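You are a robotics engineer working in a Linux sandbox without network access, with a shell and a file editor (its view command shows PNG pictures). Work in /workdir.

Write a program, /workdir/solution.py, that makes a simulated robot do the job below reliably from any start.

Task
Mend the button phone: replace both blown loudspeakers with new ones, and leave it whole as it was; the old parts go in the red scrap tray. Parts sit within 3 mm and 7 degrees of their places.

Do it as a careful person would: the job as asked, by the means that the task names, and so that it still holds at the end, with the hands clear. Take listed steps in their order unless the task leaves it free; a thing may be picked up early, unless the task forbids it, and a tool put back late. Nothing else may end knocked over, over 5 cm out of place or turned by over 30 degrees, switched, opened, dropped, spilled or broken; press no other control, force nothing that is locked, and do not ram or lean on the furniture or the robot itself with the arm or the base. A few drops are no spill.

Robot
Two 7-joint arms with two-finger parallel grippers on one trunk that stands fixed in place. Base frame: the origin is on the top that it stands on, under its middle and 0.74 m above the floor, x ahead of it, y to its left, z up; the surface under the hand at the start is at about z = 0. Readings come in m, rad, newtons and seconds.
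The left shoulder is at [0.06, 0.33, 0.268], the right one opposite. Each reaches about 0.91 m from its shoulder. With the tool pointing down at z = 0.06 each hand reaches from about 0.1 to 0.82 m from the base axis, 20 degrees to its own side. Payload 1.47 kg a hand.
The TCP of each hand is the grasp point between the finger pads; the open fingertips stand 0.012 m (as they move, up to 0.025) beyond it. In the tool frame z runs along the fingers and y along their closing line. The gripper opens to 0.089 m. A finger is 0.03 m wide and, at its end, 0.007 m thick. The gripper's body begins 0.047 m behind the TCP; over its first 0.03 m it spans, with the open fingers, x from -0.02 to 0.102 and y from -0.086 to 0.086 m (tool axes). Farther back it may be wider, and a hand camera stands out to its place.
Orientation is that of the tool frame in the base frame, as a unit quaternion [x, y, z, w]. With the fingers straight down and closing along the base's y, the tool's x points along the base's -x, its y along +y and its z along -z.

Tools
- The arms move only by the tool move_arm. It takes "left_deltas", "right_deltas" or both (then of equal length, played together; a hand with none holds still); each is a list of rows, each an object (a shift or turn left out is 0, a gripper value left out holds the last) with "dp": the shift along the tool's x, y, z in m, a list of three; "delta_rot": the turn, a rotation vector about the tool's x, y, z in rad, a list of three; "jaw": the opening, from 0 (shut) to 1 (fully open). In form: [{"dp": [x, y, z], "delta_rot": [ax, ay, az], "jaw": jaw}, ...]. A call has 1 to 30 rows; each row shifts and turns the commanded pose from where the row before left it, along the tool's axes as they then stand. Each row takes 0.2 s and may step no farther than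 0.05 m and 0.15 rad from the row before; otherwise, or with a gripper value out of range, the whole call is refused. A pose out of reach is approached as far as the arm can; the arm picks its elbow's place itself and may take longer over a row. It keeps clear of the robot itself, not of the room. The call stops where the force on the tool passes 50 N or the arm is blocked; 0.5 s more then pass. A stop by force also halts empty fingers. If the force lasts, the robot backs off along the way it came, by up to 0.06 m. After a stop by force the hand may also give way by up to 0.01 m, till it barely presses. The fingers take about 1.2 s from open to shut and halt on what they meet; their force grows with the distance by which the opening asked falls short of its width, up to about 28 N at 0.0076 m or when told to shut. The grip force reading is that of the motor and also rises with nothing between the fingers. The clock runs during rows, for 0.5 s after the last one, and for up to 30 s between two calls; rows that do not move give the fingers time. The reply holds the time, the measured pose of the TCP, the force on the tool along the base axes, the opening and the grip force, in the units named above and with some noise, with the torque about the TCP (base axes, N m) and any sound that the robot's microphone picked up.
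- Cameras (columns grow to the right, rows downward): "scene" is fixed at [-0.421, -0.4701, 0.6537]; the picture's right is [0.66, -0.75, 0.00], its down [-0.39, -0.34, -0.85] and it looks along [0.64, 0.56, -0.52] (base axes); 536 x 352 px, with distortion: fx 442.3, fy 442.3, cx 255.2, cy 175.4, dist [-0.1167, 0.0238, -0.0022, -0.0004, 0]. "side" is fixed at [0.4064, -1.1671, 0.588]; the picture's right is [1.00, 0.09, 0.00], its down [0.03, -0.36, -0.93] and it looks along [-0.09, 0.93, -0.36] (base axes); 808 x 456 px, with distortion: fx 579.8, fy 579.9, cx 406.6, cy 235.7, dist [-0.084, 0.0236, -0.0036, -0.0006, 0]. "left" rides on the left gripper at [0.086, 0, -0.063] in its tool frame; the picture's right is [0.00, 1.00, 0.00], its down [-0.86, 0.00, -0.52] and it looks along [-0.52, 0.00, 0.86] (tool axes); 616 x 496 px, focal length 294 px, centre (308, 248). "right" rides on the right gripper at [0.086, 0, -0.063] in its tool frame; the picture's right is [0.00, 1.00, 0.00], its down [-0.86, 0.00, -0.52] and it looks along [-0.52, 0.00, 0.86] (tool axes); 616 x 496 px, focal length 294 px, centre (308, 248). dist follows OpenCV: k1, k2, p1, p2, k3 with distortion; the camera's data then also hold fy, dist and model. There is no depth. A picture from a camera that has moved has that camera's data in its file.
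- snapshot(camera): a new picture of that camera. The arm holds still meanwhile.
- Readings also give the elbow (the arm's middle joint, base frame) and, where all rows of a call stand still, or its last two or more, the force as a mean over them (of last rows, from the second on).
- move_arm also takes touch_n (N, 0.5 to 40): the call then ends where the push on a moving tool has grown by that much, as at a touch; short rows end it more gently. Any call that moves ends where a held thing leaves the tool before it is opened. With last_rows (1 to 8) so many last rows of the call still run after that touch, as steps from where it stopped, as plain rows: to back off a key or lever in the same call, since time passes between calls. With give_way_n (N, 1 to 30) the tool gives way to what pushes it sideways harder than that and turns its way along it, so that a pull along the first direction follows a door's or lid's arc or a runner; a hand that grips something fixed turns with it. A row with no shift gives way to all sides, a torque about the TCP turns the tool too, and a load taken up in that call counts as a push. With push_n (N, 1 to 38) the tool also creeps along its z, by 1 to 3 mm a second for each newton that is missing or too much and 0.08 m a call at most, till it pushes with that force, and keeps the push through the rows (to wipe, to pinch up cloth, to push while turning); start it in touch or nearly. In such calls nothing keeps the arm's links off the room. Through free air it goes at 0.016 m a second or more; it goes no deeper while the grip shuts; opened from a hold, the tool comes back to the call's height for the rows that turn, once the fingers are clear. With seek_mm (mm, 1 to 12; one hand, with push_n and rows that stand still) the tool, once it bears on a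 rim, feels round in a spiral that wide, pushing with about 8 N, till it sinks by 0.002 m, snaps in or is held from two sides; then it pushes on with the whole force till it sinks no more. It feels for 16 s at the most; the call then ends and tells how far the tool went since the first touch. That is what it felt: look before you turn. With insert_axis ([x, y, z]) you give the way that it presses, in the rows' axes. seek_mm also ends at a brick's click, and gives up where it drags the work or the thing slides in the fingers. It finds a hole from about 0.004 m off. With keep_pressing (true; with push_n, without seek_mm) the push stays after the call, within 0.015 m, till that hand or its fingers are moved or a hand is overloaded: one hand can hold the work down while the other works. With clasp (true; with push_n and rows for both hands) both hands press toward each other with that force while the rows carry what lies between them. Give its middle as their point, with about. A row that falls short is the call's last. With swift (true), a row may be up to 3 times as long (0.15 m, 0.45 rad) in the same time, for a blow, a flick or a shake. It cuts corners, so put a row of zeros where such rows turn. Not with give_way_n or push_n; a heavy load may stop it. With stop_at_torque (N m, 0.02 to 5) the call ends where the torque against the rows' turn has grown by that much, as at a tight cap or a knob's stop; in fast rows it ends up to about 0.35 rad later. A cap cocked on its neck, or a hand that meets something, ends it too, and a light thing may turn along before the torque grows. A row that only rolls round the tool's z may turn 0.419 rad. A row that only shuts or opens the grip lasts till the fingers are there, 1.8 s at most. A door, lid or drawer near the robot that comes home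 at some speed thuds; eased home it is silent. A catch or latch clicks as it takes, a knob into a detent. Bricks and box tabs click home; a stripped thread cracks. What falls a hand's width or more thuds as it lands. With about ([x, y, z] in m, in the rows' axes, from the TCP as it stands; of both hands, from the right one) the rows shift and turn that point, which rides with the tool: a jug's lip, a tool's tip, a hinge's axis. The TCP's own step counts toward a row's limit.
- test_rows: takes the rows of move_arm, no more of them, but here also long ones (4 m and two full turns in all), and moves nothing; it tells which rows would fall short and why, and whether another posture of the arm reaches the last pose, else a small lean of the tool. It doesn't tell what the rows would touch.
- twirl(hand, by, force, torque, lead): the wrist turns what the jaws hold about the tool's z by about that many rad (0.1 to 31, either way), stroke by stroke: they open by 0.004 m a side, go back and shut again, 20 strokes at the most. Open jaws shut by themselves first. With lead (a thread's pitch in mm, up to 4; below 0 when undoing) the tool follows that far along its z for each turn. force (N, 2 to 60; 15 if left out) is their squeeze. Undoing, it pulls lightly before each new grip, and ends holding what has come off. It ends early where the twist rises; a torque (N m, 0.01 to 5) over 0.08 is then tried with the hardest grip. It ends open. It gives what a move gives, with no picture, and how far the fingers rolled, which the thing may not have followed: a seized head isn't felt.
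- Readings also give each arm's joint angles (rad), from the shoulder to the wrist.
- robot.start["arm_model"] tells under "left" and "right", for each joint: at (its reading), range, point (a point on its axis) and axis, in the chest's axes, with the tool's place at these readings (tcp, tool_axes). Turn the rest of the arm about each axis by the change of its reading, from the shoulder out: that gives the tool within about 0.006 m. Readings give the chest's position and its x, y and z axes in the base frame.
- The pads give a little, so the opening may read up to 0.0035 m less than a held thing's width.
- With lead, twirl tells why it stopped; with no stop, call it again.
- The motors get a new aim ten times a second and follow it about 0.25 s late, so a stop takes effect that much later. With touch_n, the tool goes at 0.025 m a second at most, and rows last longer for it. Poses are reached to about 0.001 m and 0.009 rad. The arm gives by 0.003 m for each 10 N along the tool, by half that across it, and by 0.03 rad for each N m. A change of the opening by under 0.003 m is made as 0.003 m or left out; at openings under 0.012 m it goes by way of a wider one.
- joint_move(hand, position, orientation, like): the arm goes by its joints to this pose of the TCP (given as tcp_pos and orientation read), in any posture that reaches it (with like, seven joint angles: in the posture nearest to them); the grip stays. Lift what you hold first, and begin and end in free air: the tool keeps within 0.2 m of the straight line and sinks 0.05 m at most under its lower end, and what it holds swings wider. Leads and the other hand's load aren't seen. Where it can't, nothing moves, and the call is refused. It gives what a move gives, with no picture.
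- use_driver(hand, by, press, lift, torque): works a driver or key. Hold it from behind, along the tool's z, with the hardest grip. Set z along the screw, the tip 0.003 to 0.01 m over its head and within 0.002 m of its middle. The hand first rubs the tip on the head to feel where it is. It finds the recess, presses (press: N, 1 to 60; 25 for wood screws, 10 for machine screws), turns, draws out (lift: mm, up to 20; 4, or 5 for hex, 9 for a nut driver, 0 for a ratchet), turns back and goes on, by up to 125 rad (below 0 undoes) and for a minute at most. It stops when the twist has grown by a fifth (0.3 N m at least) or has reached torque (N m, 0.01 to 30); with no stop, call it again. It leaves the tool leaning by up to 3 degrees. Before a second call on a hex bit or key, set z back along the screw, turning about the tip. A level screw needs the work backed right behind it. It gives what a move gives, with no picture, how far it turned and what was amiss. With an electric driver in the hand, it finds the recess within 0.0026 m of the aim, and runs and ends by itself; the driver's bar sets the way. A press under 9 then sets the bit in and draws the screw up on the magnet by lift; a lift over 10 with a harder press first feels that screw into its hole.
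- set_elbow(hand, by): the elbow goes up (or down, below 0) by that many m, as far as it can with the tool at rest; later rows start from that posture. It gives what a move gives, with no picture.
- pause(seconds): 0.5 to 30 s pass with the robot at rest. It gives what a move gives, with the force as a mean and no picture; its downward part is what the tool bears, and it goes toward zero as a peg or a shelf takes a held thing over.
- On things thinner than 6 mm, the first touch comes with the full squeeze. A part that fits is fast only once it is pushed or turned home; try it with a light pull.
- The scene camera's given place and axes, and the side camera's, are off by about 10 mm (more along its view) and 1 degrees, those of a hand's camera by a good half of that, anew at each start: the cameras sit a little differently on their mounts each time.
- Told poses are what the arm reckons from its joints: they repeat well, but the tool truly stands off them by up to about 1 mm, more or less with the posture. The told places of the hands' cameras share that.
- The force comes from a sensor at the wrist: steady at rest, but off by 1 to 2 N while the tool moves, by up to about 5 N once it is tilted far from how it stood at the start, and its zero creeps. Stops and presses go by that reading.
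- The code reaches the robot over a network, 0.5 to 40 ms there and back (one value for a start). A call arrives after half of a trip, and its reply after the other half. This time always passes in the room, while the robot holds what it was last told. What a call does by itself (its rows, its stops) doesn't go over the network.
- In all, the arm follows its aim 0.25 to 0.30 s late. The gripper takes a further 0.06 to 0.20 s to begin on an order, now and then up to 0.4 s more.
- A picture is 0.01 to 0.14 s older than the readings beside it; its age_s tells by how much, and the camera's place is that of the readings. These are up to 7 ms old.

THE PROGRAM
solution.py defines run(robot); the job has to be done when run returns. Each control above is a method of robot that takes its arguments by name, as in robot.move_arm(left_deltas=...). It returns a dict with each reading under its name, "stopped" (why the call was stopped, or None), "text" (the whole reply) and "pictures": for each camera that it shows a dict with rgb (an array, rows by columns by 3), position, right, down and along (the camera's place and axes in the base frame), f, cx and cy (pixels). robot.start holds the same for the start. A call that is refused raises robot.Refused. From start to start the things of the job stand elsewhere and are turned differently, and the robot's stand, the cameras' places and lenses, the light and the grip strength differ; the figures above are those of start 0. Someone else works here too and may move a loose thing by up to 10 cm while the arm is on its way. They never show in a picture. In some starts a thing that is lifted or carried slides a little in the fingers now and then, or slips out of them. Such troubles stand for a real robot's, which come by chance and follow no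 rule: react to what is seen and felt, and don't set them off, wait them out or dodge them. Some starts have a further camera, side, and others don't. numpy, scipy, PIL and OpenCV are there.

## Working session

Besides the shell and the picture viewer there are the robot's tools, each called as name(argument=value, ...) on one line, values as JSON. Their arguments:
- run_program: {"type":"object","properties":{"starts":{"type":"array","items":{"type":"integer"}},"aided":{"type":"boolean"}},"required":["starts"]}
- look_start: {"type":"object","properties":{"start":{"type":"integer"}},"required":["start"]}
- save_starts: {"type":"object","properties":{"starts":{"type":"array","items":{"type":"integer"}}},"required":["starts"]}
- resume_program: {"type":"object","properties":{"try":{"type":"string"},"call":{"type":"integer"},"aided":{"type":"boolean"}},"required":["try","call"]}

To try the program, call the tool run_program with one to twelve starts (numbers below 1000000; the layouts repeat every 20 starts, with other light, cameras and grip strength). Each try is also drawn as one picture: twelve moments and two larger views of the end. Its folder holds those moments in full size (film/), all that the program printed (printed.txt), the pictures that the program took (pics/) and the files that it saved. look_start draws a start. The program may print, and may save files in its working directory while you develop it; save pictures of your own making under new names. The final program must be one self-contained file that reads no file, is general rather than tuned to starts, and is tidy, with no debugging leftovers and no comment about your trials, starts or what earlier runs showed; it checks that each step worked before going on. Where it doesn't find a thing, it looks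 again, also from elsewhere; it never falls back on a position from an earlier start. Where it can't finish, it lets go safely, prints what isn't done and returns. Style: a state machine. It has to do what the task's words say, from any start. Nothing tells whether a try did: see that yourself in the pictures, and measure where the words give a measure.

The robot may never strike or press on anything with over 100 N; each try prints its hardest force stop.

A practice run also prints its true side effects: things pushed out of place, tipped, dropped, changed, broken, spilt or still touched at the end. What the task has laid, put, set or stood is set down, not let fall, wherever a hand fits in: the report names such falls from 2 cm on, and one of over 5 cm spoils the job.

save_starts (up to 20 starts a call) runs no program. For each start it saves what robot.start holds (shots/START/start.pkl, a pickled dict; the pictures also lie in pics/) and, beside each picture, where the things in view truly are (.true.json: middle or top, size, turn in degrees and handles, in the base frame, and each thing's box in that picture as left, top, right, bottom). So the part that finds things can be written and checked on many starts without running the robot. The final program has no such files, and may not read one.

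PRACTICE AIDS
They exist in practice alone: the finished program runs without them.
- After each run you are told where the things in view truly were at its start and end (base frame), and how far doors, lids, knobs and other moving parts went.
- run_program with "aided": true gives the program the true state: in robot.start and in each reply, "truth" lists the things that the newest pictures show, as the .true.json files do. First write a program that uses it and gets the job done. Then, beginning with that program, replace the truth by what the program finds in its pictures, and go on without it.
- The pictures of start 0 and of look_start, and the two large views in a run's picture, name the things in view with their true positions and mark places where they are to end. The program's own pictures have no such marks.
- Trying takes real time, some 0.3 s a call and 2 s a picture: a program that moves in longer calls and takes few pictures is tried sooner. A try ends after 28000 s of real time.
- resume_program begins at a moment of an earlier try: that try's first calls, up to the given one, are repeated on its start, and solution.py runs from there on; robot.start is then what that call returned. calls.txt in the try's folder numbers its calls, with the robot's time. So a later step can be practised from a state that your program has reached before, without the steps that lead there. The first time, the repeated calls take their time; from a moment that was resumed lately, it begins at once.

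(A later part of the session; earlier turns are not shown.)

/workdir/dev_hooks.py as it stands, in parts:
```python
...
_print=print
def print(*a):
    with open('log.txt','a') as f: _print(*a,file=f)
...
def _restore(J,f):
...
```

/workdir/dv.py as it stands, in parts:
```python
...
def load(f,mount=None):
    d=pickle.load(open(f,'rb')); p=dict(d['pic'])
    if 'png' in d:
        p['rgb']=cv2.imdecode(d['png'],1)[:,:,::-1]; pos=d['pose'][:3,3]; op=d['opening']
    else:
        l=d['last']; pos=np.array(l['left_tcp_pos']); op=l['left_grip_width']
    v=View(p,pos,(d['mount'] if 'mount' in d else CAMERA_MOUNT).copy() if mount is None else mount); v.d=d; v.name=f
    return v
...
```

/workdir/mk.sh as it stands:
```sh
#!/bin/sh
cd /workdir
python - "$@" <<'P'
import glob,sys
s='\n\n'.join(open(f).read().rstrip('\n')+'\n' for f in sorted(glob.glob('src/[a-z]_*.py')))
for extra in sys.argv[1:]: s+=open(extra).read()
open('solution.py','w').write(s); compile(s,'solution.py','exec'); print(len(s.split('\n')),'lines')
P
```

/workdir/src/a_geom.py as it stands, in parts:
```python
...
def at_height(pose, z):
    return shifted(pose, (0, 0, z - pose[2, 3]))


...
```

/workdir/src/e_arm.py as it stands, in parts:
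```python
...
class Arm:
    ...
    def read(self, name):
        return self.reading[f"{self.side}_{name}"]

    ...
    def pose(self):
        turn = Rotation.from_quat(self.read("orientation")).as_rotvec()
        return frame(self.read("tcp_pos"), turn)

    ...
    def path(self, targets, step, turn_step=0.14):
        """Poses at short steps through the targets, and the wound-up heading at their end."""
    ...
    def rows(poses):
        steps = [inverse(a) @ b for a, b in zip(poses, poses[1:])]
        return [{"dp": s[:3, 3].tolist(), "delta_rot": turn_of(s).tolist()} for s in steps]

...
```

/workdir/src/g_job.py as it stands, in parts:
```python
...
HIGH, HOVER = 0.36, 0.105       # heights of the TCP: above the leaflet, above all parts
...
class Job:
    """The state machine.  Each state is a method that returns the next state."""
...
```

```bash
cd /workdir; cat src/e_arm.py src/f_bench.py
```

```text
# ---------------------------------------------------------------- arms

SHOULDER = (0.06, 0.33)
FULL_OPENING = 0.089
WRIST_RANGE = np.radians(150)   # of its roll, to either side


def fingertip(opening):
    """How far the fingertips stand beyond the TCP."""
    return np.interp(opening, [0, 0.022, 0.03, 0.04, 0.05, 0.06, 0.075, 0.089],
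                     [0.0248, 0.0255, 0.0252, 0.0245, 0.0232, 0.0213, 0.0177, 0.0127])


def overlook(x, y, height):
    """The pose at which the camera, on the robot's side of the hand, looks straight down."""
    tool = hand_pose((0, 0, 0), np.pi, (0, CAMERA_PITCH, 0))
    return shifted(tool, (x, y, height) - (tool @ CAMERA_MOUNT)[:3, 3])


class Arm:
    """One arm with its gripper and camera, moved to absolute poses."""

    def __init__(self, robot, side):
        self.robot, self.side = robot, side
        self.sign = 1 if side == "left" else -1
        self.shoulder = np.array([SHOULDER[0], self.sign * SHOULDER[1]])
        self.reading = robot.start
        self.mount, self.calibrated = CAMERA_MOUNT.copy(), False
        self.start_afresh()

    def start_afresh(self):
        """Takes the measured pose as the commanded one, from which the rows count."""
        self.aim = self.pose
        self.doubt = 1.0        # variance of the aim, relative to that of one reading
        self.heading = self.azimuth(self.aim) + self.sign * self.read("joint angles")[6]

    def read(self, name):
        return self.reading[f"{self.side}_{name}"]

    @property
    def pose(self):
        turn = Rotation.from_quat(self.read("orientation")).as_rotvec()
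        return frame(self.read("tcp_pos"), turn)

    @property
    def opening(self):
        return self.read("grip_width")

    def azimuth(self, pose):
        x, y = pose[:2, 3] - self.shoulder
        return np.arctan2(y, x)

    def twist(self, pose):
        """About how far the wrist has to roll from its middle for this pose."""
        return wrap(heading_and_lean(pose)[0] - self.azimuth(pose))

    def path(self, targets, step, turn_step=0.14):
        """Poses at short steps through the targets, and the wound-up heading at their end."""
        poses, last = [self.aim], self.aim
        heading = self.heading + wrap(heading_and_lean(last)[0] - self.heading)
        for target in targets:
            lean, new_lean = heading_and_lean(last)[1], heading_and_lean(target)[1]
            roll = wrap(heading_and_lean(target)[0] - heading)
            shift = target[:3, 3] - last[:3, 3]
            if abs(roll) > 0.3 or np.linalg.norm(shift[:2]) > 0.05:
                roll = self.azimuth(target) + self.twist(target) - heading
            angle = abs(roll) + np.linalg.norm(new_lean - lean)
            count = max(1, int(np.ceil(max(np.linalg.norm(shift) / step, angle / turn_step))))
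            for part in np.arange(1, count + 1) / count:
                poses.append(hand_pose(last[:3, 3] + part * shift, heading + part * roll,
                                       lean + part * (new_lean - lean)))
            last, heading = target, heading + roll
        return poses, heading

    @staticmethod
    def rows(poses):
        steps = [inverse(a) @ b for a, b in zip(poses, poses[1:])]
        return [{"dp": s[:3, 3].tolist(), "delta_rot": turn_of(s).tolist()} for s in steps]

    def reaches(self, *targets):
        """Whether the arm can go through these poses; nothing moves."""
        for step, turn_step in ((0.1, 0.4), (0.2, 0.8), (0.4, 1.5)):
            rows = self.rows(self.path(targets, step, turn_step)[0])
            if len(rows) <= 30:
                try:
                    reply = self.robot.test_rows(**{f"{self.side}_deltas": rows})
                except self.robot.Refused:
                    break
                return "fall short" not in reply["text"]
        return False

    def send(self, rows, **options):
        self.reading = self.robot.move_arm(**{f"{self.side}_deltas": rows}, **options)
        return self.reading["stopped"]

    def follow(self, targets, step, opening=None, rest=0, **options):
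        """Goes straight from target to target; returns why the move was cut short, or None."""
        poses, heading = self.path(targets, step)
        rows = self.rows(poses + poses[-1:] * rest)
        if opening is not None:
            rows[0]["jaw"] = opening / FULL_OPENING
        stopped = None
        while rows and not stopped:
            stopped, rows = self.send(rows[:30], **options), rows[30:]
        if not stopped:
            self.doubt += 0.05 + (gap(self.aim, targets[-1])[0] / 0.1) ** 2
            self.aim, self.heading = targets[-1], heading
        return stopped

    def move(self, *targets, step=0.04, opening=None, rest=0):
        """Goes through free air, and makes sure of the arrival."""
        stopped = self.follow(targets, step, opening, rest)
        distance, angle = gap(self.pose, self.aim)
        if stopped or distance > 0.004 or angle > 0.03:
            self.start_afresh()
            raise Trouble(f"the {self.side} hand did not arrive ({stopped or 'out of reach'})")
        self.doubt /= self.doubt + 1
        error = inverse(self.aim) @ self.pose
        self.aim = self.aim @ frame(self.doubt * error[:3, 3], self.doubt * turn_of(error))

    def feel(self, target, force=3.0, step=0.001):
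        """Goes slowly and without turning toward the target; returns whether something was met."""
        way = target[:3, 3] - self.aim[:3, 3]
        if self.follow([shifted(self.aim, way)], step, touch_n=force):
            done = (self.pose - self.aim)[:3, 3] @ way / (way @ way)
            self.aim = shifted(self.aim, done * way)
            self.doubt += 1
            return True
        return False

    def swing(self, target):
        """Goes by the joints, high above the bench, into the posture with the elbow up."""
        posture = [-self.sign * self.azimuth(target), -0.3, 0, 2.1, 0, 1.3,
                   self.sign * self.twist(target)]
        self.reading = self.robot.joint_move(
            hand=self.side, position=target[:3, 3].tolist(), like=posture,
            orientation=Rotation.from_matrix(target[:3, :3]).as_quat().tolist())
        self.start_afresh()
        if self.reading["stopped"]:
            raise Trouble(f"the {self.side} arm was stopped ({self.reading['stopped']})")

    def set_opening(self, opening):
        self.send([{"jaw": opening / FULL_OPENING}])

    def heard(self, sound):
        return any(line.startswith("heard") and sound in line
                   for line in self.reading["text"].splitlines())

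    def look(self):
        picture = self.robot.snapshot(camera=self.side)["pictures"][self.side]
        return View(picture, self.pose[:3, 3], self.mount)

    def looks_past_fingers(self):
        """Two views, of which one shows what the fingers hide in the other."""
        for opening in sorted((FULL_OPENING, 0.015), key=lambda width: abs(width - self.opening)):
            if abs(opening - self.opening) > 0.01:
                self.set_opening(opening)
            yield self.look()
# ---------------------------------------------------------------- the bench

COLUMNS = (((0, 0), 0.05), (SHOULDER, 0.07), ((SHOULDER[0], -SHOULDER[1]), 0.07))   # of the robot
JIG = (0.25, 0.09)
TALL = 0.28     # nothing on the bench is taller than this
APRON = 0.21    # wood farther than this from the mat might be the floor, which looks alike
HEM = 0.016     # the mat is flush with the wood, so that its edge is no obstacle


def rectangle(x_range, y_range, step):
    """Points that fill a level rectangle about the origin."""
    xs, ys = (np.linspace(low, high, int((high - low) / step) + 2)
              for low, high in (x_range, y_range))
    return np.array([(x, y, 0) for x in xs for y in ys])


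def patch_sizes(cells):
    """For each of these cells, how many others hang together with it."""
    patches = ndimage.label(cells, np.ones((3, 3)))[0]
    return np.bincount(patches.ravel())[patches] * cells


# The gripper's body, its camera and the wrist, in the tool frame.
HAND = np.vstack([rectangle((-0.03, 0.04), (-0.086, 0.086), 0.03) - 0.05 * UP,
                  rectangle((0.04, 0.11), (-0.05, 0.05), 0.03) - 0.05 * UP,
                  *(rectangle((-0.03, 0.04), (-0.05, 0.05), 0.04) - z * UP for z in (0.12, 0.2)),
                  *(rectangle((-0.08, 0.08), (-0.1, 0.1), 0.05) - z * UP for z in (0.3, 0.38))])


class Bench:
    """A map of where the bench is bare, and of how far the nearest tall thing is."""
    CELL, CORNER, SHAPE = 0.004, np.array([-0.1, -0.7]), (220, 350)

    def __init__(self, views, phone):
        spots = np.dstack(np.indices(self.SHAPE)) * self.CELL + self.CORNER
        self.points = np.dstack([spots, np.zeros(self.SHAPE)])
        bare, mat, wood, seam, pale = (
            np.any([view.shows(test, self.points) for view in views], axis=0)
            for test in (is_bare, is_mat, is_wood, is_seam, is_pale))
        jig = within(phone, JIG, self.points)
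        off_mat = self.distance_to(self.hull(mat))
        bare &= (patch_sizes(seam) < 10) & ~(wood & (off_mat < 0)) & (off_mat < APRON)
        self.bare = (bare | (abs(off_mat) < HEM)) & ~jig
        tall = ndimage.binary_opening(pale & ~mat & ~wood & ~jig, np.ones((9, 9)))
        tall = ndimage.binary_closing(tall, np.ones((15, 15)))
        for spot, radius in COLUMNS:
            tall |= np.linalg.norm(spots - spot, axis=2) < radius
        self.room = self.distance_to(tall)

    def hull(self, cells):
        """The convex hull of the largest patch of these cells."""
        sizes = patch_sizes(cells)
        corners = cv2.convexHull(np.argwhere(sizes == sizes.max())[:, ::-1].astype(np.int32))
        return cv2.fillConvexPoly(np.zeros(self.SHAPE, np.uint8), corners, 1) > 0

    def distance_to(self, cells):
        """How far each cell is from these; below 0 within their outline."""
        outside, inside = map(ndimage.distance_transform_edt, (~cells, cells))
        return self.CELL * (outside - inside)

    def room_at(self, points):
        cells = (points[:, :2] - self.CORNER) / self.CELL
        return ndimage.map_coordinates(self.room, cells.T, order=1, mode="nearest")

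    def room_for_hand(self, pose):
        points = apply(pose, HAND)
        return self.room_at(points[points[:, 2] < TALL]).min(initial=1)

    def bare_places(self, model, handle, yaw, taken):
        """The points at which a part, and the fingers beside its handle, have bare bench."""
        middle = flat(*self.points[self.SHAPE[0] // 2, self.SHAPE[1] // 2], yaw)
        footprint = within(middle, model.size, self.points, 0.025 if model.round else 0.012)
        footprint |= within(middle @ frame((handle, 0, 0)), (0, model.width), self.points, 0.025)
        blocked = (~self.bare | taken).astype(np.float32)
        return self.points[cv2.filter2D(blocked, -1, footprint.astype(np.float32)) < 0.5]
```

```bash
cd /workdir; grep -n "done\|trouble" runs/026_start36/log.txt | cut -c1-200; cat dev_hooks.py
```

```text
26:done: lay aside the back cover
38:done: lay aside the battery
50:done: lay aside the inner cover
67:done: scrap the blown loudspeaker
90:done: lay aside the blown loudspeaker
93:trouble: the left hand did not arrive (out of reach)
97:trouble: the left hand did not arrive (out of reach)
101:trouble: the left hand did not arrive (out of reach)
105:trouble: the left hand did not arrive (out of reach)
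109:trouble: the left hand did not arrive (out of reach)
113:trouble: the left hand did not arrive (out of reach)
117:trouble: the left hand did not arrive (out of reach)
121:trouble: the left hand did not arrive (out of reach)

# ---- development only
import pickle as _pk, time as _time
np.set_printoptions(suppress=True,linewidth=200,precision=1)
_n=[0]; _J=[None]; _T=[None]
_print=print
def print(*a):
    with open('log.txt','a') as f: _print(*a,file=f)
def _sh(p): return np.r_[p[:3,3]*1e3,np.degrees(turn_of(flat(0,0,0,-yaw_of(p))@p)[:2]),np.degrees(yaw_of(p))]
def _look(self):
    r=self.robot.snapshot(camera=self.side); picture=r["pictures"][self.side]
    _n[0]+=1; J=_J[0]
    ok,buf=cv2.imencode('.png',np.asarray(picture['rgb'])[:,:,::-1])
    d={'pic':{k:v for k,v in picture.items() if k!='rgb'},'png':buf,'pose':self.pose,'mount':self.mount.copy(),'opening':self.opening,'side':self.side,'truth':r.get('truth'),
       'in_hand':J.in_hand,'part':J.steps[0].part.name if J.steps else None,'ppose':J.steps[0].part.pose if J.steps else None,'phone':J.phone}
    _pk.dump(d,open('v%03d.pkl'%_n[0],'wb'))
    tr=[(t['centre'],t['yaw'],t['tilt']) for t in r.get('truth') or [] if J.steps and J.part.name in t['name'] and 'centre' in t]
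    print(f'      look v{_n[0]:03d}',tr or '')
    return View(picture,self.pose[:3,3],self.mount)
Arm.look=_look
_send=Arm.send
def _s(self,rows,**o):
    r=_send(self,rows,**o); t=self.reading['text']
    ex=[l[:160] for l in t.split('\n') if l.startswith('heard') or 'reach' in l]
    if r or ex or o: print('      ',self.reading['t'],o or '',(r or '').replace('the force on the tool changed by as much as was asked; the commanded pose now lies on the row\'s line, as far along as the tool got','touch').replace('stopped in ','')[:200],ex or '',self.pose[:3,3]*1e3,self.read('contact_force'),self.opening)
    return r
Arm.send=_s
_reach=Arm.reaches
def _r(self,*t):
    ok=_reach(self,*t)
    if not ok: print('      no reach',self.side,t[-1][:3,3]*1e3,round(np.degrees(heading_and_lean(t[-1])[0])),round(lean_of(t[-1]),2))
    return ok
Arm.reaches=_r
_mv=Arm.move
def _m(self,*t,**k):
    if len(t)>3: print('      detour',[p[:3,3]*1e3 for p in t])
    return _mv(self,*t,**k)
Arm.move=_m
def _wrap(name,after=None):
    f=getattr(Job,name)
    def g(self,*a,**k):
        _J[0]=self
        if after is None: print(f"{(self.arm or self.arms[0]).reading['t']:.0f}s {name}",self.part.name if self.steps else '',self.arm.side if self.arm else '')
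        r=f(self,*a,**k)
        if after: print('   ',name,after(self,r,*a))
        return r
    setattr(Job,name,g)
for _k in 'survey plan locate change_hands grip lay_aside scrap insert press inspect recover give_up withdraw seek'.split(): _wrap(_k)
_wrap('calibrate',lambda s,r,*a:(_sh(r),_sh(inverse(CAMERA_MOUNT)@s.arm.mount)))
_wrap('recognise',lambda s,r,*a:None if r is None else (_sh(r),'home' if s.part.at_home else '',_sh(inverse(s.part.home)@r) if s.part.at_home else ''))
_wrap('look_at_grip',lambda s,r,*a:_sh(UPSIDE_DOWN@s.in_hand))
_wrap('find_tray',lambda s,r,*a:_sh(s.tray))
_wrap('lies_at_home',lambda s,r,*a:(r,_sh(inverse(s.part.home)@s.part.pose)))
_wrap('set_down',lambda s,r,*a:_sh(a[0]))
_cg=Job.check_grip
def _c(self):
    if self.arm.reading['stopped'] and self.step.goal==HOME: print('       off home',_sh(inverse(self.part.home)@self.arm.pose@self.in_hand))
    _cg(self)
Job.check_grip=_c
_ns=Job.next_step
def _next(self):
    r=_ns(self); n=[0]
    st={k:v for k,v in self.__dict__.items() if k not in('robot','arms','main','arm','parts','steps','bench','view')}
    st['arms']=[{k:v for k,v in a.__dict__.items() if k not in('robot','reading')} for a in self.arms]
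    ix=lambda a:self.arms.index(a)
    st['main'],st['arm']=ix(self.main),ix(self.arm)
    st['parts']=[dict(p.__dict__,kind=[k for k in 'COVER INNER CELL NEW BLOWN'.split() if globals()[k] is p.kind][0]) for p in self.parts]
    st['steps']=[(s.goal,self.parts.index(s.part),ix(s.arm)) for s in self.steps]
    st['bench']={k:v for k,v in self.bench.__dict__.items() if k not in ('views','points')}
    _pk.dump(st,open('state%04d.pkl'%(10*self.arm.reading['t']),'wb'))
    return r
Job.next_step=_next
def _restore(J,f):
    st=_pk.load(open(f,'rb'))
    for a,d in zip(J.arms,st.pop('arms')): a.__dict__.update(d)
    J.main,J.arm=J.arms[st.pop('main')],J.arms[st.pop('arm')]
    J.parts=[Part(**dict(p,kind=globals()[p['kind']])) for p in st.pop('parts')]
    J.steps=[Step(g,J.parts[p],J.arms[a]) for g,p,a in st.pop('steps')]
    J.bench=Bench.__new__(Bench); J.bench.__dict__.update(st.pop('bench'))
    J.bench.points=np.dstack([np.dstack(np.indices(Bench.SHAPE))*Bench.CELL+Bench.CORNER,np.zeros(Bench.SHAPE)])
    J.__dict__.update(st); J.survey=J.locate
RESUME=None
def run(robot):
    J=Job(robot); t0=_time.time()
    if RESUME: _restore(J,RESUME)
    try: J.run()
    finally:
        L=open('log.txt').read().split('\n')
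        _print(f"real {_time.time()-t0:.0f}s; done {sum(l.startswith('done') for l in L)};",[l[:90] for l in L if l.startswith(('trouble','NOT'))][:12])
_wrap('feel_depth',lambda s,r,*a:_sh(UPSIDE_DOWN@s.in_hand))
```

```bash
cd /workdir; sed -n 50,100p runs/026_start36/log.txt | cut -c1-260; ls runs/026_start36; cat src/a_geom.py
```

```text
done: lay aside the inner cover
109s locate blown loudspeaker left
      look v016 [([0.175, 0.209, 0.033], -90.0, 0), ([0.175, 0.111, 0.033], -90.0, 0)]
    recognise (array([175.1, 110.1,  38.3,   0. ,   0. , -90.2]), 'home', array([0., 0., 0., 0., 0., 0.]))
112s grip blown loudspeaker left
       115.0 {'touch_n': 4}   [175.3 109.4  58.1] [0.0, 0.2, -0.1] 0.0336
119s scrap blown loudspeaker left
      no reach left [ 184.4 -212.6   34.9] -90 0.0
      no reach left [ 184.4 -256.6   34.9] -90 0.0
      no reach left [ 172.4 -212.6   34.9] -90 0.0
      no reach left [ 172.4 -256.6   34.9] -90 0.0
      look v017 [([0.198, -0.211, 0.053], -90.0, 0)]
    find_tray [ 184.4 -230.8   12.5    0.     0.    90. ]
       126.3 {'touch_n': 4}   [ 196.8 -209.6   38.7] [-0.1, 0.2, 0.0] 0.0221
       128.2 {'touch_n': 3.0} row 7 (left hand): touch  [ 196.7 -210.2   35.3] [0.1, 0.0, 0.6] 0.0221
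    set_down [ 196.4 -208.8   14.     0.     0.   -90. ]
      look v018 [([0.203, -0.208, 0.009], -90.0, 0)]
done: scrap the blown loudspeaker
131s locate blown loudspeaker left
      look v019 [([0.175, 0.209, 0.033], -90.0, 0)]
    recognise (array([175.5, 208.1,  38.3,   0. ,   0. , -90.2]), 'home', array([0., 0., 0., 0., 0., 0.]))
135s grip blown loudspeaker left
       138.3 {'touch_n': 4}   [175.7 208.5  58.9] [0.1, 0.1, 0.0] 0.0336
142s scrap blown loudspeaker left
      no reach left [ 184.4 -252.4   34.6] -90 0.0
      no reach left [ 172.4 -252.4   34.6] -90 0.0
      no reach left [ 196.4 -252.4   34.6] -90 0.0
      no reach left [ 184.  -252.8   34.6] 0 0.0
      no reach left [ 172.  -252.8   34.6] 0 0.0
      no reach left [ 196.  -252.8   34.6] 0 0.0
142s lay_aside blown loudspeaker left
      no reach left [252.  427.6  30.6] 90 0.0
      no reach left [228.  463.6  30.6] 90 0.0
      no reach left [-43.6 140.   30.6] 180 0.0
      no reach left [200.  495.6  30.6] 90 0.0
      no reach left [248.  499.6  30.6] 90 0.0
    look_at_grip [  0.4  -0.  -20.6  -0.   -0.    0. ]
       149.7 {'touch_n': 4}   [ 412.5 -111.4   34.4] [0.2, 0.1, 0.1] 0.0216
       151.6 {'touch_n': 3.0} row 7 (left hand): touch  [ 412.5 -111.4   30.7] [0.1, 0.1, 0.6] 0.0216
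    set_down [ 412.  -112.    10.     0.     0.   -90.2]
done: lay aside the blown loudspeaker
154s locate blown loudspeaker left
       156.0   ['left hand out of reach, approached as far as the arm can: row 5 (row 5: joint 1 at its end (1 is at the shoulder); short by 0.036 m and 0.0 rad)'] [ 412.4 -110.7  251.7] [0.2, 0.1, -0.1] 0.0336
trouble: the left hand did not arrive (out of reach)
156s recover blown loudspeaker left
157s locate blown loudspeaker left
       157.6   ['left hand out of reach, approached as far as the arm can: row 1 (row 1: joint 1 at its end (1 is at the shoulder); short by 0.028 m and 0.0 rad)'] [ 413.4 -109.3  259.2] [0.1, 0.2, 0.1] 0.0336
trouble: the left hand did not arrive (out of reach)
158s recover blown loudspeaker left
158s locate blown loudspeaker left
       159.1   ['left hand out of reach, approached as far as the arm can: row 1 (row 1: joint 1 at its end (1 is at the shoulder); short by 0.026 m and 0.0 rad)'] [ 414.2 -108.9  266.9] [0.0, 0.4, -0.2] 0.0336
calls.txt
film
film.png
log.txt
pics
printed.txt
solution.py
state0658.pkl
state0871.pkl
state1092.pkl
state1311.pkl
state1545.pkl
v001.pkl
v002.pkl
v003.pkl
v004.pkl
v005.pkl
v006.pkl
v007.pkl
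v008.pkl
v009.pkl
v010.pkl
v011.pkl
v012.pkl
v013.pkl
v014.pkl
v015.pkl
v016.pkl
v017.pkl
v018.pkl
v019.pkl
"""Mend the button phone: open it, swap both loudspeakers, close it again.

The hand cameras find every thing by fitting a model of its top face.  A state
machine (class Job) takes one part after the other to its next place, and looks
and feels after each step whether that has worked.

Lengths are in m, angles in rad, poses are 4 x 4 matrices in the base frame.
A part's frame lies in the middle of its top face, with z up and x toward the
end that is marked in red.
"""
from contextlib import suppress
from dataclasses import dataclass, field, replace
from functools import partial
from itertools import chain, islice

import cv2
import numpy as np
from scipy import ndimage, optimize
from scipy.spatial.transform import Rotation

UP = np.array([0.0, 0.0, 1.0])


class Trouble(Exception):
    """A step did not work as it should."""


# ---------------------------------------------------------------- geometry

def frame(position=(0, 0, 0), turn=(0, 0, 0)):
    """The pose with this position and rotation vector."""
    pose = np.eye(4)
    pose[:3, :3] = Rotation.from_rotvec(turn).as_matrix()
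    pose[:3, 3] = position
    return pose


UPSIDE_DOWN = frame(turn=(np.pi, 0, 0))


def flat(x, y, z, yaw):
    """The pose of a thing that lies level."""
    return frame((x, y, z), (0, 0, yaw))


def inverse(pose):
    back = np.eye(4)
    back[:3, :3] = pose[:3, :3].T
    back[:3, 3] = -pose[:3, :3].T @ pose[:3, 3]
    return back


def apply(pose, points):
    return np.asarray(points) @ pose[:3, :3].T + pose[:3, 3]


def shifted(pose, shift):
    """The pose moved along the base axes."""
    return frame(shift) @ pose


def at_height(pose, z):
    return shifted(pose, (0, 0, z - pose[2, 3]))


def levelled(pose):
    return flat(*pose[:3, 3], yaw_of(pose))


def turn_of(pose):
    return Rotation.from_matrix(pose[:3, :3]).as_rotvec()


def yaw_of(pose):
    return np.arctan2(pose[1, 0], pose[0, 0])


def tilt_of(part):
    """How far a part is from facing up."""
    return np.arccos(np.clip(part[2, 2], -1, 1))


def lean_of(tool):
    """How far the tool is from pointing down."""
    return np.pi - tilt_of(tool)


def gap(a, b):
    """Distance and angle between two poses."""
    return np.linalg.norm(a[:3, 3] - b[:3, 3]), np.linalg.norm(turn_of(inverse(a) @ b))


def apart(a, b):
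    """Level distance between two poses."""
    return np.linalg.norm(a[:2, 3] - b[:2, 3])


def within(pose, size, points, margin=0.0):
    """Whether the points lie over or under a rectangle of this size about the pose."""
    local = apply(inverse(levelled(pose)), points)[..., :2]
    return (abs(local) < np.array(size[:2]) / 2 + margin).all(axis=-1)


def distinct(poses, distance):
    """Yields the poses, but not those that lie close to an earlier one."""
    kept = []
    for pose in poses:
        if all(apart(pose, other) > distance for other in kept):
            kept.append(pose)
            yield pose


def circle(radius, z=0.0):
    """Points on a level circle about the origin, about a millimetre apart; the last is the first."""
    angle = np.linspace(0, 2 * np.pi, int(2 * np.pi * radius / 0.001))
    return np.column_stack([radius * np.cos(angle), radius * np.sin(angle), z + 0 * angle])


def first(items):
    return next(iter(items), None)


def wrap(angle):
    return (angle + np.pi) % (2 * np.pi) - np.pi


def hand_pose(position, heading, lean=(0, 0, 0)):
    """The tool pointing down, its camera standing out toward heading."""
    return flat(*position, heading) @ UPSIDE_DOWN @ frame(turn=lean)


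def heading_and_lean(pose):
    """The inverse of hand_pose."""
    axis = np.cross(-UP, pose[:3, 2])
    swing = axis / max(np.linalg.norm(axis), 1e-12) * lean_of(pose)
    upright = frame(turn=-swing) @ pose
    return yaw_of(upright), upright[:3, :3].T @ swing
```

```bash
cd /workdir; python - <<'P'
import pickle,numpy as np
np.set_printoptions(suppress=True,precision=3,linewidth=200)
s=pickle.load(open('shots/16/start.pkl','rb'))
m=s['arm_model']
for side in ('left','right'):
    print(side,type(m[side]))
    x=m[side]
    if isinstance(x,dict):
        for k,v in x.items():
            if isinstance(v,list) and isinstance(v[0],dict):
                for j in v: print('   ',j)
            else: print('  ',k,v)
print(s['left_joint angles'],s['right_joint angles'])
P
tail -30 runs/026_start36/calls.txt | cut -c1-200
```

```text
left <class 'dict'>
   at [-0.91211, -0.74194, 0.53634, 2.31658, 0.35325, 1.49732, 2.61677]
   range [[-3.05433, 3.05433], [-2.02458, 2.05949], [-3.05433, 3.05433], [-0.05236, 3.15905], [-3.05433, 3.05433], [-1.65806, 3.10669], [-3.05433, 3.05433]]
   point [[0.06, 0.33, 0.0], [0.06, 0.33, 0.0], [-0.0612, 0.1734, 0.216], [-0.0196, 0.1833, 0.2465], [0.2938, 0.3344, 0.2938], [0.2938, 0.3344, 0.2938], [0.3595, 0.3726, 0.1968]]
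   axis [[0.0, 0.0, -1.0], [-0.7908, 0.6121, 0.0], [0.4136, 0.5344, -0.7371], [-0.4492, 0.824, 0.3453], [-0.8624, -0.5009, 0.0736], [-0.5023, 0.8647, 0.0003], [0.0003, -0.0002, 1.0]]
   slides [False, False, False, False, False, False, False]
   tcp [0.3595, 0.3726, 0.047]
   tool_axes [[-1.0, -0.0014, 0.0003], [-0.0014, 1.0, 0.0002], [-0.0003, 0.0002, -1.0]]
right <class 'dict'>
   at [0.4653, 0.10681, 0.20577, 1.76366, -0.02391, 1.27374, -2.46493]
   range [[-3.05433, 3.05433], [-2.02458, 2.05949], [-3.05433, 3.05433], [-0.05236, 3.15905], [-3.05433, 3.05433], [-1.65806, 3.10669], [-3.05433, 3.05433]]
   point [[0.06, -0.33, 0.0], [0.06, -0.33, 0.0], [0.0879, -0.316, 0.2914], [0.1288, -0.2835, 0.2859], [0.4029, -0.0656, 0.2596], [0.4029, -0.0656, 0.2596], [0.4622, -0.0181, 0.1625]]
   axis [[0.0, 0.0, 1.0], [-0.4487, 0.8937, 0.0], [0.0953, 0.0479, 0.9943], [-0.6207, 0.7837, 0.0218], [0.7455, 0.5986, -0.2931], [-0.6264, 0.7795, -0.0011], [0.0003, -0.0012, -1.0]]
   slides [False, False, False, False, False, False, False]
   tcp [0.4622, -0.0183, 0.0127]
   tool_axes [[-1.0, -0.0002, -0.0003], [-0.0002, 1.0, -0.0012], [0.0003, -0.0012, -1.0]]
[-0.913, -0.742, 0.536, 2.316, 0.353, 1.497, 2.616] [0.466, 0.106, 0.206, 1.765, -0.024, 1.274, -2.464]
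117 142.2 s test_rows
118 142.2 s test_rows
119 142.6 s test_rows
120 142.6 s test_rows
121 142.7 s test_rows
122 142.7 s test_rows
123 142.7 s test_rows
124 142.7 s test_rows
125 146.7 s move_arm
126 149.7 s move_arm
127 151.6 s move_arm
128 152.3 s move_arm
129 153.5 s move_arm
130 154.5 s move_arm
131 156.0 s move_arm
132 156.8 s move_arm
133 157.6 s move_arm
134 158.3 s move_arm
135 159.1 s move_arm
136 159.9 s move_arm
137 160.6 s move_arm
138 161.4 s move_arm
139 162.2 s move_arm
140 162.9 s move_arm
141 163.7 s move_arm
142 164.5 s move_arm
143 165.2 s move_arm
144 166.0 s move_arm
145 166.8 s move_arm
146 167.6 s move_arm
```

View /workdir/runs/026_start36/film.png

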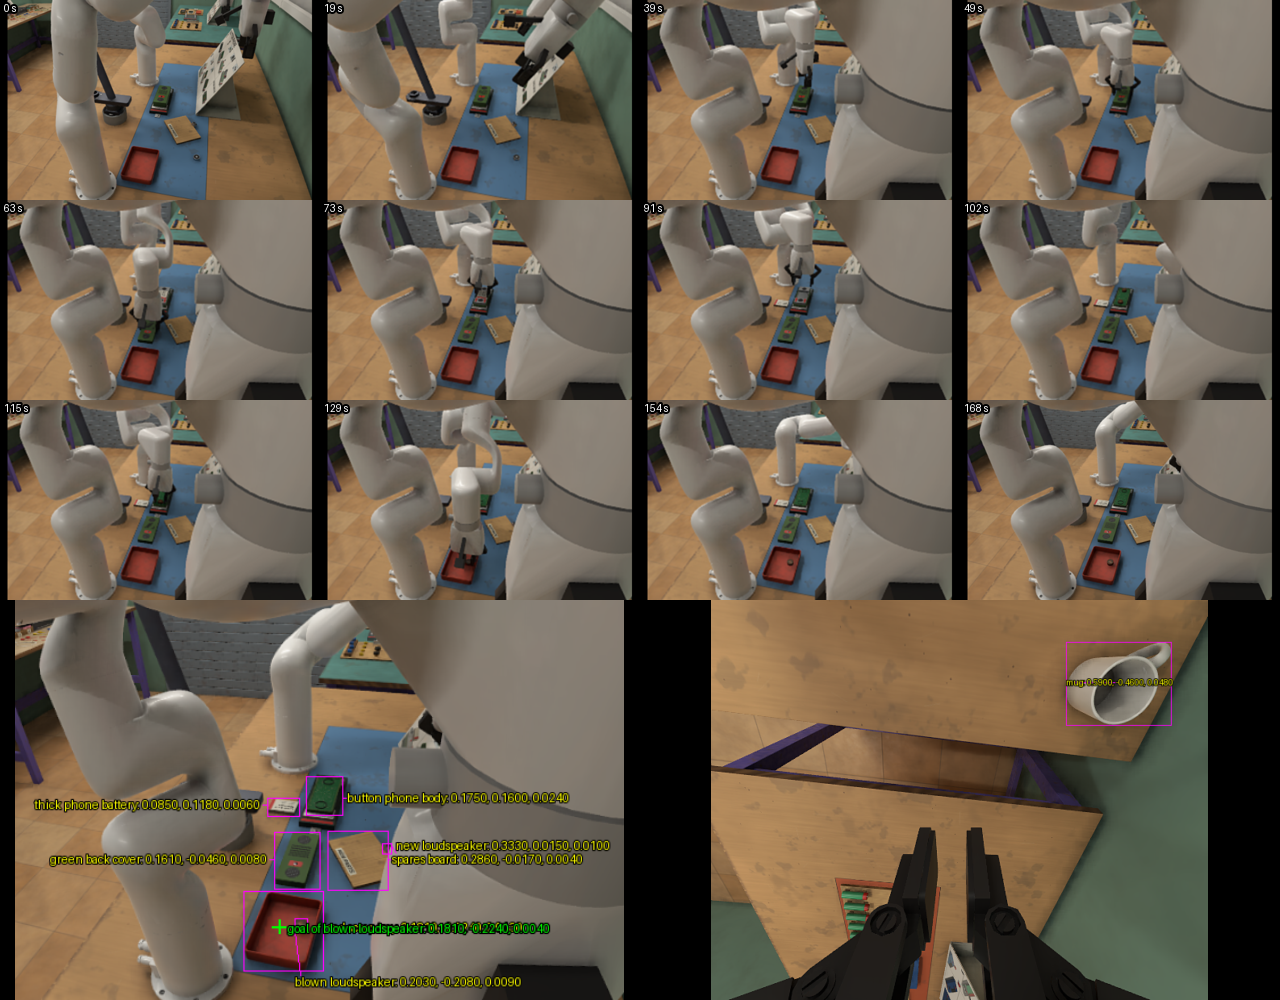

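```bash
cd /workdir; cat > tmp/q1.py <<'P'

def run(robot):
    J=Job(robot); _restore(J,'/workdir/runs/026_start36/state1545.pkl')
    a=J.arms[0]
    _print(a.read('joint angles'),a.read('elbow'),a.pose[:3,3], J.arms[1].read('joint angles'))
    r=robot.test_rows(left_deltas=a.rows(a.path([at_height(a.aim,HIGH)],0.04)[0])); _print(r['text'][:600])
    for by in (0.05,0.1):
        try:
            r=robot.set_elbow(hand='left',by=by); a.reading=r; _print(by,r['text'][:200],a.read('joint angles'),a.read('elbow'),a.pose[:3,3])
        except robot.Refused as e: _print('refused',e)
        r=robot.test_rows(left_deltas=a.rows(a.path([at_height(a.aim,HIGH)],0.04)[0])); _print(r['text'][:600])
P
./mk.sh dev_hooks.py tmp/q1.py; sed -n 1,50p runs/026_start36/log.txt | cut -c1-200 | grep -v touch_n
```

```text
1639 lines
0s survey  
      look v001 
      look v002 
      look v003 
      look v004 
18s plan  
      look v005 
      look v006 
      look v007 
      no reach left [174.4 183.7 113.2] -90 0.45
      look v008 
      look v009 
    calibrate (array([175.3, 159.1,  46. ,   0. ,   0. , -90.2]), array([ 5.7,  2.3,  0.8, -0.8,  0.4,  0.2]))
44s locate back cover left
      look v010 [([0.175, 0.16, 0.038], -90.0, 0)]
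    recognise (array([175.4, 158.8,  46.2,   0. ,   0.3, -90.2]), 'home', array([0.3, 0.1, 0.3, 0. , 0.3, 0. ]))
46s grip back cover left
       53.0   ['heard: pop'] [175.4 158.6  73. ] [0.3, 0.1, 0.2] 0.0581
54s lay_aside back cover left
      look v011 [([0.16, -0.046, 0.052], -90.0, 1)]
    look_at_grip [  0.4  -0.2 -13.7   1.1   0.5  -0.3]
    set_down [160.  -48.   15.    0.    0.  -90.2]
done: lay aside the back cover
66s locate battery left
      look v012 [([0.175, 0.16, 0.036], -90.0, 0)]
    recognise (array([175.3, 158.7,  42. ,   0. ,   0.2, -90.3]), 'home', array([ 0.4,  0.1, -0.2,  0. ,  0.2, -0. ]))
68s grip battery left
76s lay_aside battery left
      look v013 [([0.085, 0.117, 0.054], 180.0, 0)]
    look_at_grip [  1.   -0.1 -17.6  -0.    0.9  -0.1]
    set_down [ 84.  116.   11.    0.    0.  179.8]
done: lay aside the battery
87s locate inner cover left
      look v014 [([0.175, 0.16, 0.035], -90.0, 0)]
    recognise (array([175.3, 158.9,  42.7,   0.2,   0.4, -90.2]), 'home', array([0.2, 0.1, 0.3, 0.2, 0.4, 0. ]))
91s grip inner cover left
       97.4   ['heard: pop'] [174.9 110.1  73.7] [0.1, 0.2, -0.1] 0.0511
98s lay_aside inner cover left
      look v015 [([0.419, 0.005, 0.059], -89.0, 7)]
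    look_at_grip [-47.5  -1.2  -8.2   2.7   7.4   1.1]
    set_down [420.    4.   13.5   0.    0.  -90.2]
done: lay aside the inner cover
```

resume_program(try="026_start36", call=130, aided=true)

```text
start 36: the program ran to its end; ended at 157 s after 5 calls; force stops 0; side effects: none; picture: runs/027_start36/film.png
truly, at the start (base frame, m): new loudspeaker middle [0.333, 0.015, 0.01], turned -157.0 degrees; new loudspeaker middle [0.353, -0.153, 0.005], turned 105.0 degrees; button phone body middle [0.175, 0.16, 0.024], turned -90.0 degrees; green back cover middle [0.175, 0.16, 0.038], turned -90.0 degrees; red scrap tray top [0.175, -0.225, 0.004], turned -90.0 degrees; button phone leaflet middle [0.426, 0.297, 0.133], turned -89.0 degrees; spares board middle [0.286, -0.017, 0.004], turned -60.0 degrees
truly, at the end (base frame, m): new loudspeaker middle [0.333, 0.015, 0.01], turned -157.0 degrees; thick phone battery middle [0.085, 0.118, 0.006], turned 179.0 degrees; button phone body middle [0.175, 0.16, 0.024], turned -90.0 degrees; green back cover middle [0.161, -0.046, 0.008], turned -90.0 degrees; blown loudspeaker middle [0.203, -0.208, 0.009], turned -90.0 degrees; red scrap tray top [0.181, -0.224, 0.004], turned -91.0 degrees; spares board middle [0.286, -0.017, 0.004], turned -60.0 degrees; red scrap tray middle [0.181, -0.224, 0.013], turned -91.0 degrees; mug middle [0.59, -0.46, 0.048], turned 50.0 degrees; button phone leaflet middle [0.462, 0.298, 0.133], turned -80.0 degrees
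[3.032, -1.377, -1.515, 1.709, -1.372, 1.599, 0.031] [0.351, 0.309, 0.327] [ 0.4 -0.1  0.1] [-0.539, -0.326, -0.049, 1.993, -0.016, 1.475, -2.283]
left hand would fall short: row 5, 6, 7 (row 5: joint 1 at its end (1 is at the shoulder); short by 0.036 m and 0.0 rad; another posture of the arm reaches the last pose)
0.05 t: 155.5
left_tcp_pos: [0.4119, -0.1115, 0.1054]
left_orientation: [-0.706, 0.708, 0.0, 0.001]
left_contact_force: [0.1, 0.1, 0.0]
left_wrist_torque: [-0.02, 0.02, -0.01]
left_grip_width: 0.0336
left_ [3.035, -1.192, -1.662, 1.716, -1.206, 1.436, -0.007] [0.3381, 0.307, 0.372] [ 0.4 -0.1  0.1]
left hand would fall short: row 5, 6, 7 (row 5: joint 1 at its end (1 is at the shoulder); short by 0.036 m and 0.0 rad; another posture of the arm reaches the last pose)
0.1 t: 156.5
left_tcp_pos: [0.4128, -0.1115, 0.1057]
left_orientation: [-0.706, 0.708, 0.001, 0.001]
left_contact_force: [0.2, 0.2, 0.0]
left_wrist_torque: [-0.03, 0.03, -0.01]
left_grip_width: 0.0336
lef [3.054, -1.063, -1.77, 1.724, -1.086, 1.325, -0.051] [0.3249, 0.302, 0.4009] [ 0.4 -0.1  0.1]
left hand would fall short: row 5, 6, 7 (row 5: joint 1 at its end (1 is at the shoulder); short by 0.036 m and 0.0 rad; another posture of the arm reaches the last pose)
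```

```bash
cd /workdir; grep -n "done" runs/026_start46/log.txt | tail -2; awk 'f{print} /^done: scrap/{c++; if(c==2)f=1}' runs/026_start46/log.txt | sed -e 's/array(//g; s/loudspeaker//; s/  */ /g; s/\[ /[/g' | cut -c1-230 | head -130
```

```text
85:done: scrap the blown loudspeaker
111:done: fit the new loudspeaker
152s locate new left
 look v024 [([0.226, 0.001, 0.009], 69.0, 30), ([0.39, 0.193, 0.005], -27.0, 0)]
 recognise ([389.4, 193.2, 10. , -0.3, 0.7, 60.2]), '', '')
156s grip new left
 161.9 {'touch_n': 4} [389.4 192.6 30.2] [0.5, -0.1, 0.0] 0.0336
trouble: the fingers missed the new 
165s recover new left
166s locate new left
 look v025 [([0.226, 0.001, 0.009], 69.0, 30), ([0.451, 0.179, 0.005], -33.0, 0)]
 recognise ([449.9, 179.1, 10. , -0.9, 0.4, 0. ]), '', '')
 look v026 [([0.226, 0.001, 0.009], 69.0, 30), ([0.451, 0.179, 0.005], -33.0, 0)]
 recognise ([450.2, 179.5, 10. , 0.2, 1. , -0. ]), '', '')
173s grip new left
 176.7 {'touch_n': 4} [450.8 178.8 30.1] [0.4, -0.1, 0.2] 0.0339
180s insert new left
 look v027 [([0.226, 0.001, 0.009], 69.0, 30), ([0.275, 0.111, 0.053], 38.0, 0)]
 look_at_grip [0.1 -0. -19.8 -0.2 -0.6 0. ]
 186.3 {'touch_n': 3.0} row 6 (left hand): touch [277.2 111.7 61.6] [0.3, 0.3, 0.4] 0.0219
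 off home [-0.2 3.2 3.8 0.2 0.1 -0.1]
 feel_depth [-0.7 0. -20.6 -0.2 -0.6 0. ]
 189.7 {'touch_n': 3.0} row 7 (left hand): touch [273.7 111.5 58.6] [0.6, 0.1, 0.2] 0.0219
 off home [-0.7 -0.3 0.1 0.2 0.1 -0.1]
192s inspect new left
 look v028 [([0.226, 0.001, 0.009], 69.0, 30), ([0.275, 0.111, 0.033], 38.0, 0)]
 lies_at_home (np.True_, [-0.1, -0.2, 0. , 0.1, -0.7, -0. ]))
done: fit the new 
194s locate new left
 look v029 [([0.226, 0.001, 0.009], 69.0, 30), ([0.275, 0.111, 0.033], 38.0, 0)]
 recognise ([226.9, 3.4, 14.3, -8.7, 23.1, 95. ]), '', '')
200s grip new left
 207.9 {'touch_n': 4} [228.8 2. 33.2] [0.4, -0.2, 0.3] 0.0336
 209.2 row 1 (left hand): the held thing left the tool; the commanded pose is now the measured one [228.4 2.1 33.4] [0.0, 0.1, 2.0] 0.0
trouble: the fingers missed the new 
210s recover new left
212s locate new left
 look v030 [([0.236, 0.003, 0.005], 60.0, 0), ([0.275, 0.111, 0.033], 38.0, 0)]
 recognise ([235.4, 3.8, 10. , -0.6, -1. , 157.6]), '', '')
 look v031 [([0.236, 0.003, 0.005], 60.0, 0), ([0.275, 0.111, 0.033], 38.0, 0)]
 recognise ([235.4, 3.9, 10. , -0.7, -0.5, 157.6]), '', '')
220s grip new left
 224.4 {'touch_n': 4} [241.5 9.8 30.2] [0.1, -0.3, 0.1] 0.0339
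228s insert new left
 229.6 row 5 (left hand): the held thing left the tool; the commanded pose is now the measured one [248.4 51.2 78.7] [0.0, 0.0, 0.4] 0.0
trouble: the left hand did not arrive (stopped in row 5 (left hand): the held thing left the tool; the commanded pose is now the measured one)
230s recover new left
230s locate new left
 look v032 [([0.235, 0.04, 0.005], 17.0, 180), ([0.275, 0.111, 0.033], 38.0, 0)]
 recognise None
233s seek new left
 look v033 [([0.235, 0.04, 0.005], 17.0, 180), ([0.275, 0.111, 0.033], 38.0, 0)]
 recognise None
 look v034 [([0.235, 0.04, 0.005], 17.0, 180), ([0.275, 0.111, 0.033], 38.0, 0)]
 recognise None
 look v035 [([0.235, 0.04, 0.005], 17.0, 180), ([0.275, 0.111, 0.033], 38.0, 0)]
 recognise None
 look v036 [([0.235, 0.04, 0.005], 17.0, 180), ([0.275, 0.111, 0.033], 38.0, 0)]
 recognise ([271.2, 129.6, 10. , 1.4, 0.9, 0. ]), '', '')
 look v037 [([0.235, 0.04, 0.005], 17.0, 180), ([0.275, 0.111, 0.033], 38.0, 0)]
 recognise None
281s seek new left
 look v038 [([0.235, 0.04, 0.005], 17.0, 180), ([0.275, 0.111, 0.033], 38.0, 0)]
 recognise None
 look v039 [([0.235, 0.04, 0.005], 17.0, 180), ([0.275, 0.111, 0.033], 38.0, 0)]
 recognise None
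 look v040 [([0.235, 0.04, 0.005], 17.0, 180), ([0.275, 0.111, 0.033], 38.0, 0)]
 recognise None
 look v041 [([0.235, 0.04, 0.005], 17.0, 180), ([0.275, 0.111, 0.033], 38.0, 0)]
 recognise ([271.5, 129.3, 10. , 1.9, -0.6, -0. ]), '', '')
 look v042 [([0.235, 0.04, 0.005], 17.0, 180), ([0.275, 0.111, 0.033], 38.0, 0)]
 recognise None
320s seek new left
 look v043 [([0.235, 0.04, 0.005], 17.0, 180), ([0.275, 0.111, 0.033], 38.0, 0)]
 recognise None
 look v044 [([0.235, 0.04, 0.005], 17.0, 180), ([0.275, 0.111, 0.033], 38.0, 0)]
 recognise None
 look v045 [([0.235, 0.04, 0.005], 17.0, 180), ([0.275, 0.111, 0.033], 38.0, 0)]
 recognise None
 look v046 [([0.235, 0.04, 0.005], 17.0, 180), ([0.275, 0.111, 0.033], 38.0, 0)]
 recognise ([271.4, 130. , 10. , 2.1, 0.4, 0. ]), '', '')
 look v047 [([0.235, 0.04, 0.005], 17.0, 180), ([0.275, 0.111, 0.033], 38.0, 0)]
 recognise None
356s seek new left
 look v048 [([0.235, 0.04, 0.005], 17.0, 180), ([0.275, 0.111, 0.033], 38.0, 0)]
 recognise None
 look v049 [([0.235, 0.04, 0.005], 17.0, 180), ([0.275, 0.111, 0.033], 38.0, 0)]
 recognise None
 look v050 [([0.235, 0.04, 0.005], 17.0, 180), ([0.275, 0.111, 0.033], 38.0, 0)]
 recognise None
 look v051 [([0.235, 0.04, 0.005], 17.0, 180), ([0.275, 0.111, 0.033], 38.0, 0)]
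 recognise ([271.5, 129.6, 10. , 1.2, 0.1, -0. ]), '', '')
 look v052 [([0.235, 0.04, 0.005], 17.0, 180), ([0.275, 0.111, 0.033], 38.0, 0)]
 recognise None
395s seek new left
 look v053 [([0.235, 0.04, 0.005], 17.0, 180), ([0.275, 0.111, 0.033], 38.0, 0)]
 recognise None
 look v054 [([0.235, 0.04, 0.005], 17.0, 180), ([0.275, 0.111, 0.033], 38.0, 0)]
 recognise None
 look v055 [([0.235, 0.04, 0.005], 17.0, 180), ([0.275, 0.111, 0.033], 38.0, 0)]
 recognise None
 look v056 [([0.235, 0.04, 0.005], 17.0, 180), ([0.275, 0.111, 0.033], 38.0, 0)]
 recognise ([271.4, 129.3, 10. , 0.4, 0.8, 0. ]), '', '')
 look v057 [([0.235, 0.04, 0.005], 17.0, 180), ([0.275, 0.111, 0.033], 38.0, 0)]
 recognise None
438s seek new left
 look v058 [([0.235, 0.04, 0.005], 17.0, 180), ([0.275, 0.111, 0.033], 38.0, 0)]
 recognise None
 look v059 [([0.235, 0.04, 0.005], 17.0, 180), ([0.275, 0.111, 0.033], 38.0, 0)]
 recognise None
 look v060 [([0.235, 0.04, 0.005], 17.0, 180), ([0.275, 0.111, 0.033], 38.0, 0)]
 recognise None
 look v061 [([0.235, 0.04, 0.005], 17.0, 180), ([0.275, 0.111, 0.033], 38.0, 0)]
 recognise ([271.3, 129.4, 10. , 1.4, -0.7, -0. ]), '', '')
trouble: the new is not where it seemed to be
474s recover new left
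475s locate new left
 look v062 [([0.235, 0.04, 0.005], 17.0, 180), ([0.275, 0.111, 0.033], 38.0, 0)]
 recognise None
484s seek new left
 look v063 [([0.235, 0.04, 0.005], 17.0, 180), ([0.275, 0.111, 0.033], 38.0, 0)]
 recognise None
 look v064 [([0.235, 0.04, 0.005], 17.0, 180), ([0.275, 0.111, 0.033], 38.0, 0)]
 recognise None
 look v065 [([0.235, 0.04, 0.005], 17.0, 180), ([0.275, 0.111, 0.033], 38.0, 0)]
 recognise None
 look v066 [([0.235, 0.04, 0.005], 17.0, 180), ([0.275, 0.111, 0.033], 38.0, 0)]
 recognise ([271.6, 129.6, 10. , 1.8, 0.4, 0. ]), '', '')
 look v067 [([0.235, 0.04, 0.005], 17.0, 180), ([0.275, 0.111, 0.033], 38.0, 0)]
 recognise None
533s seek new left
 look v068 [([0.235, 0.04, 0.005], 17.0, 180), ([0.275, 0.111, 0.033], 38.0, 0)]
```

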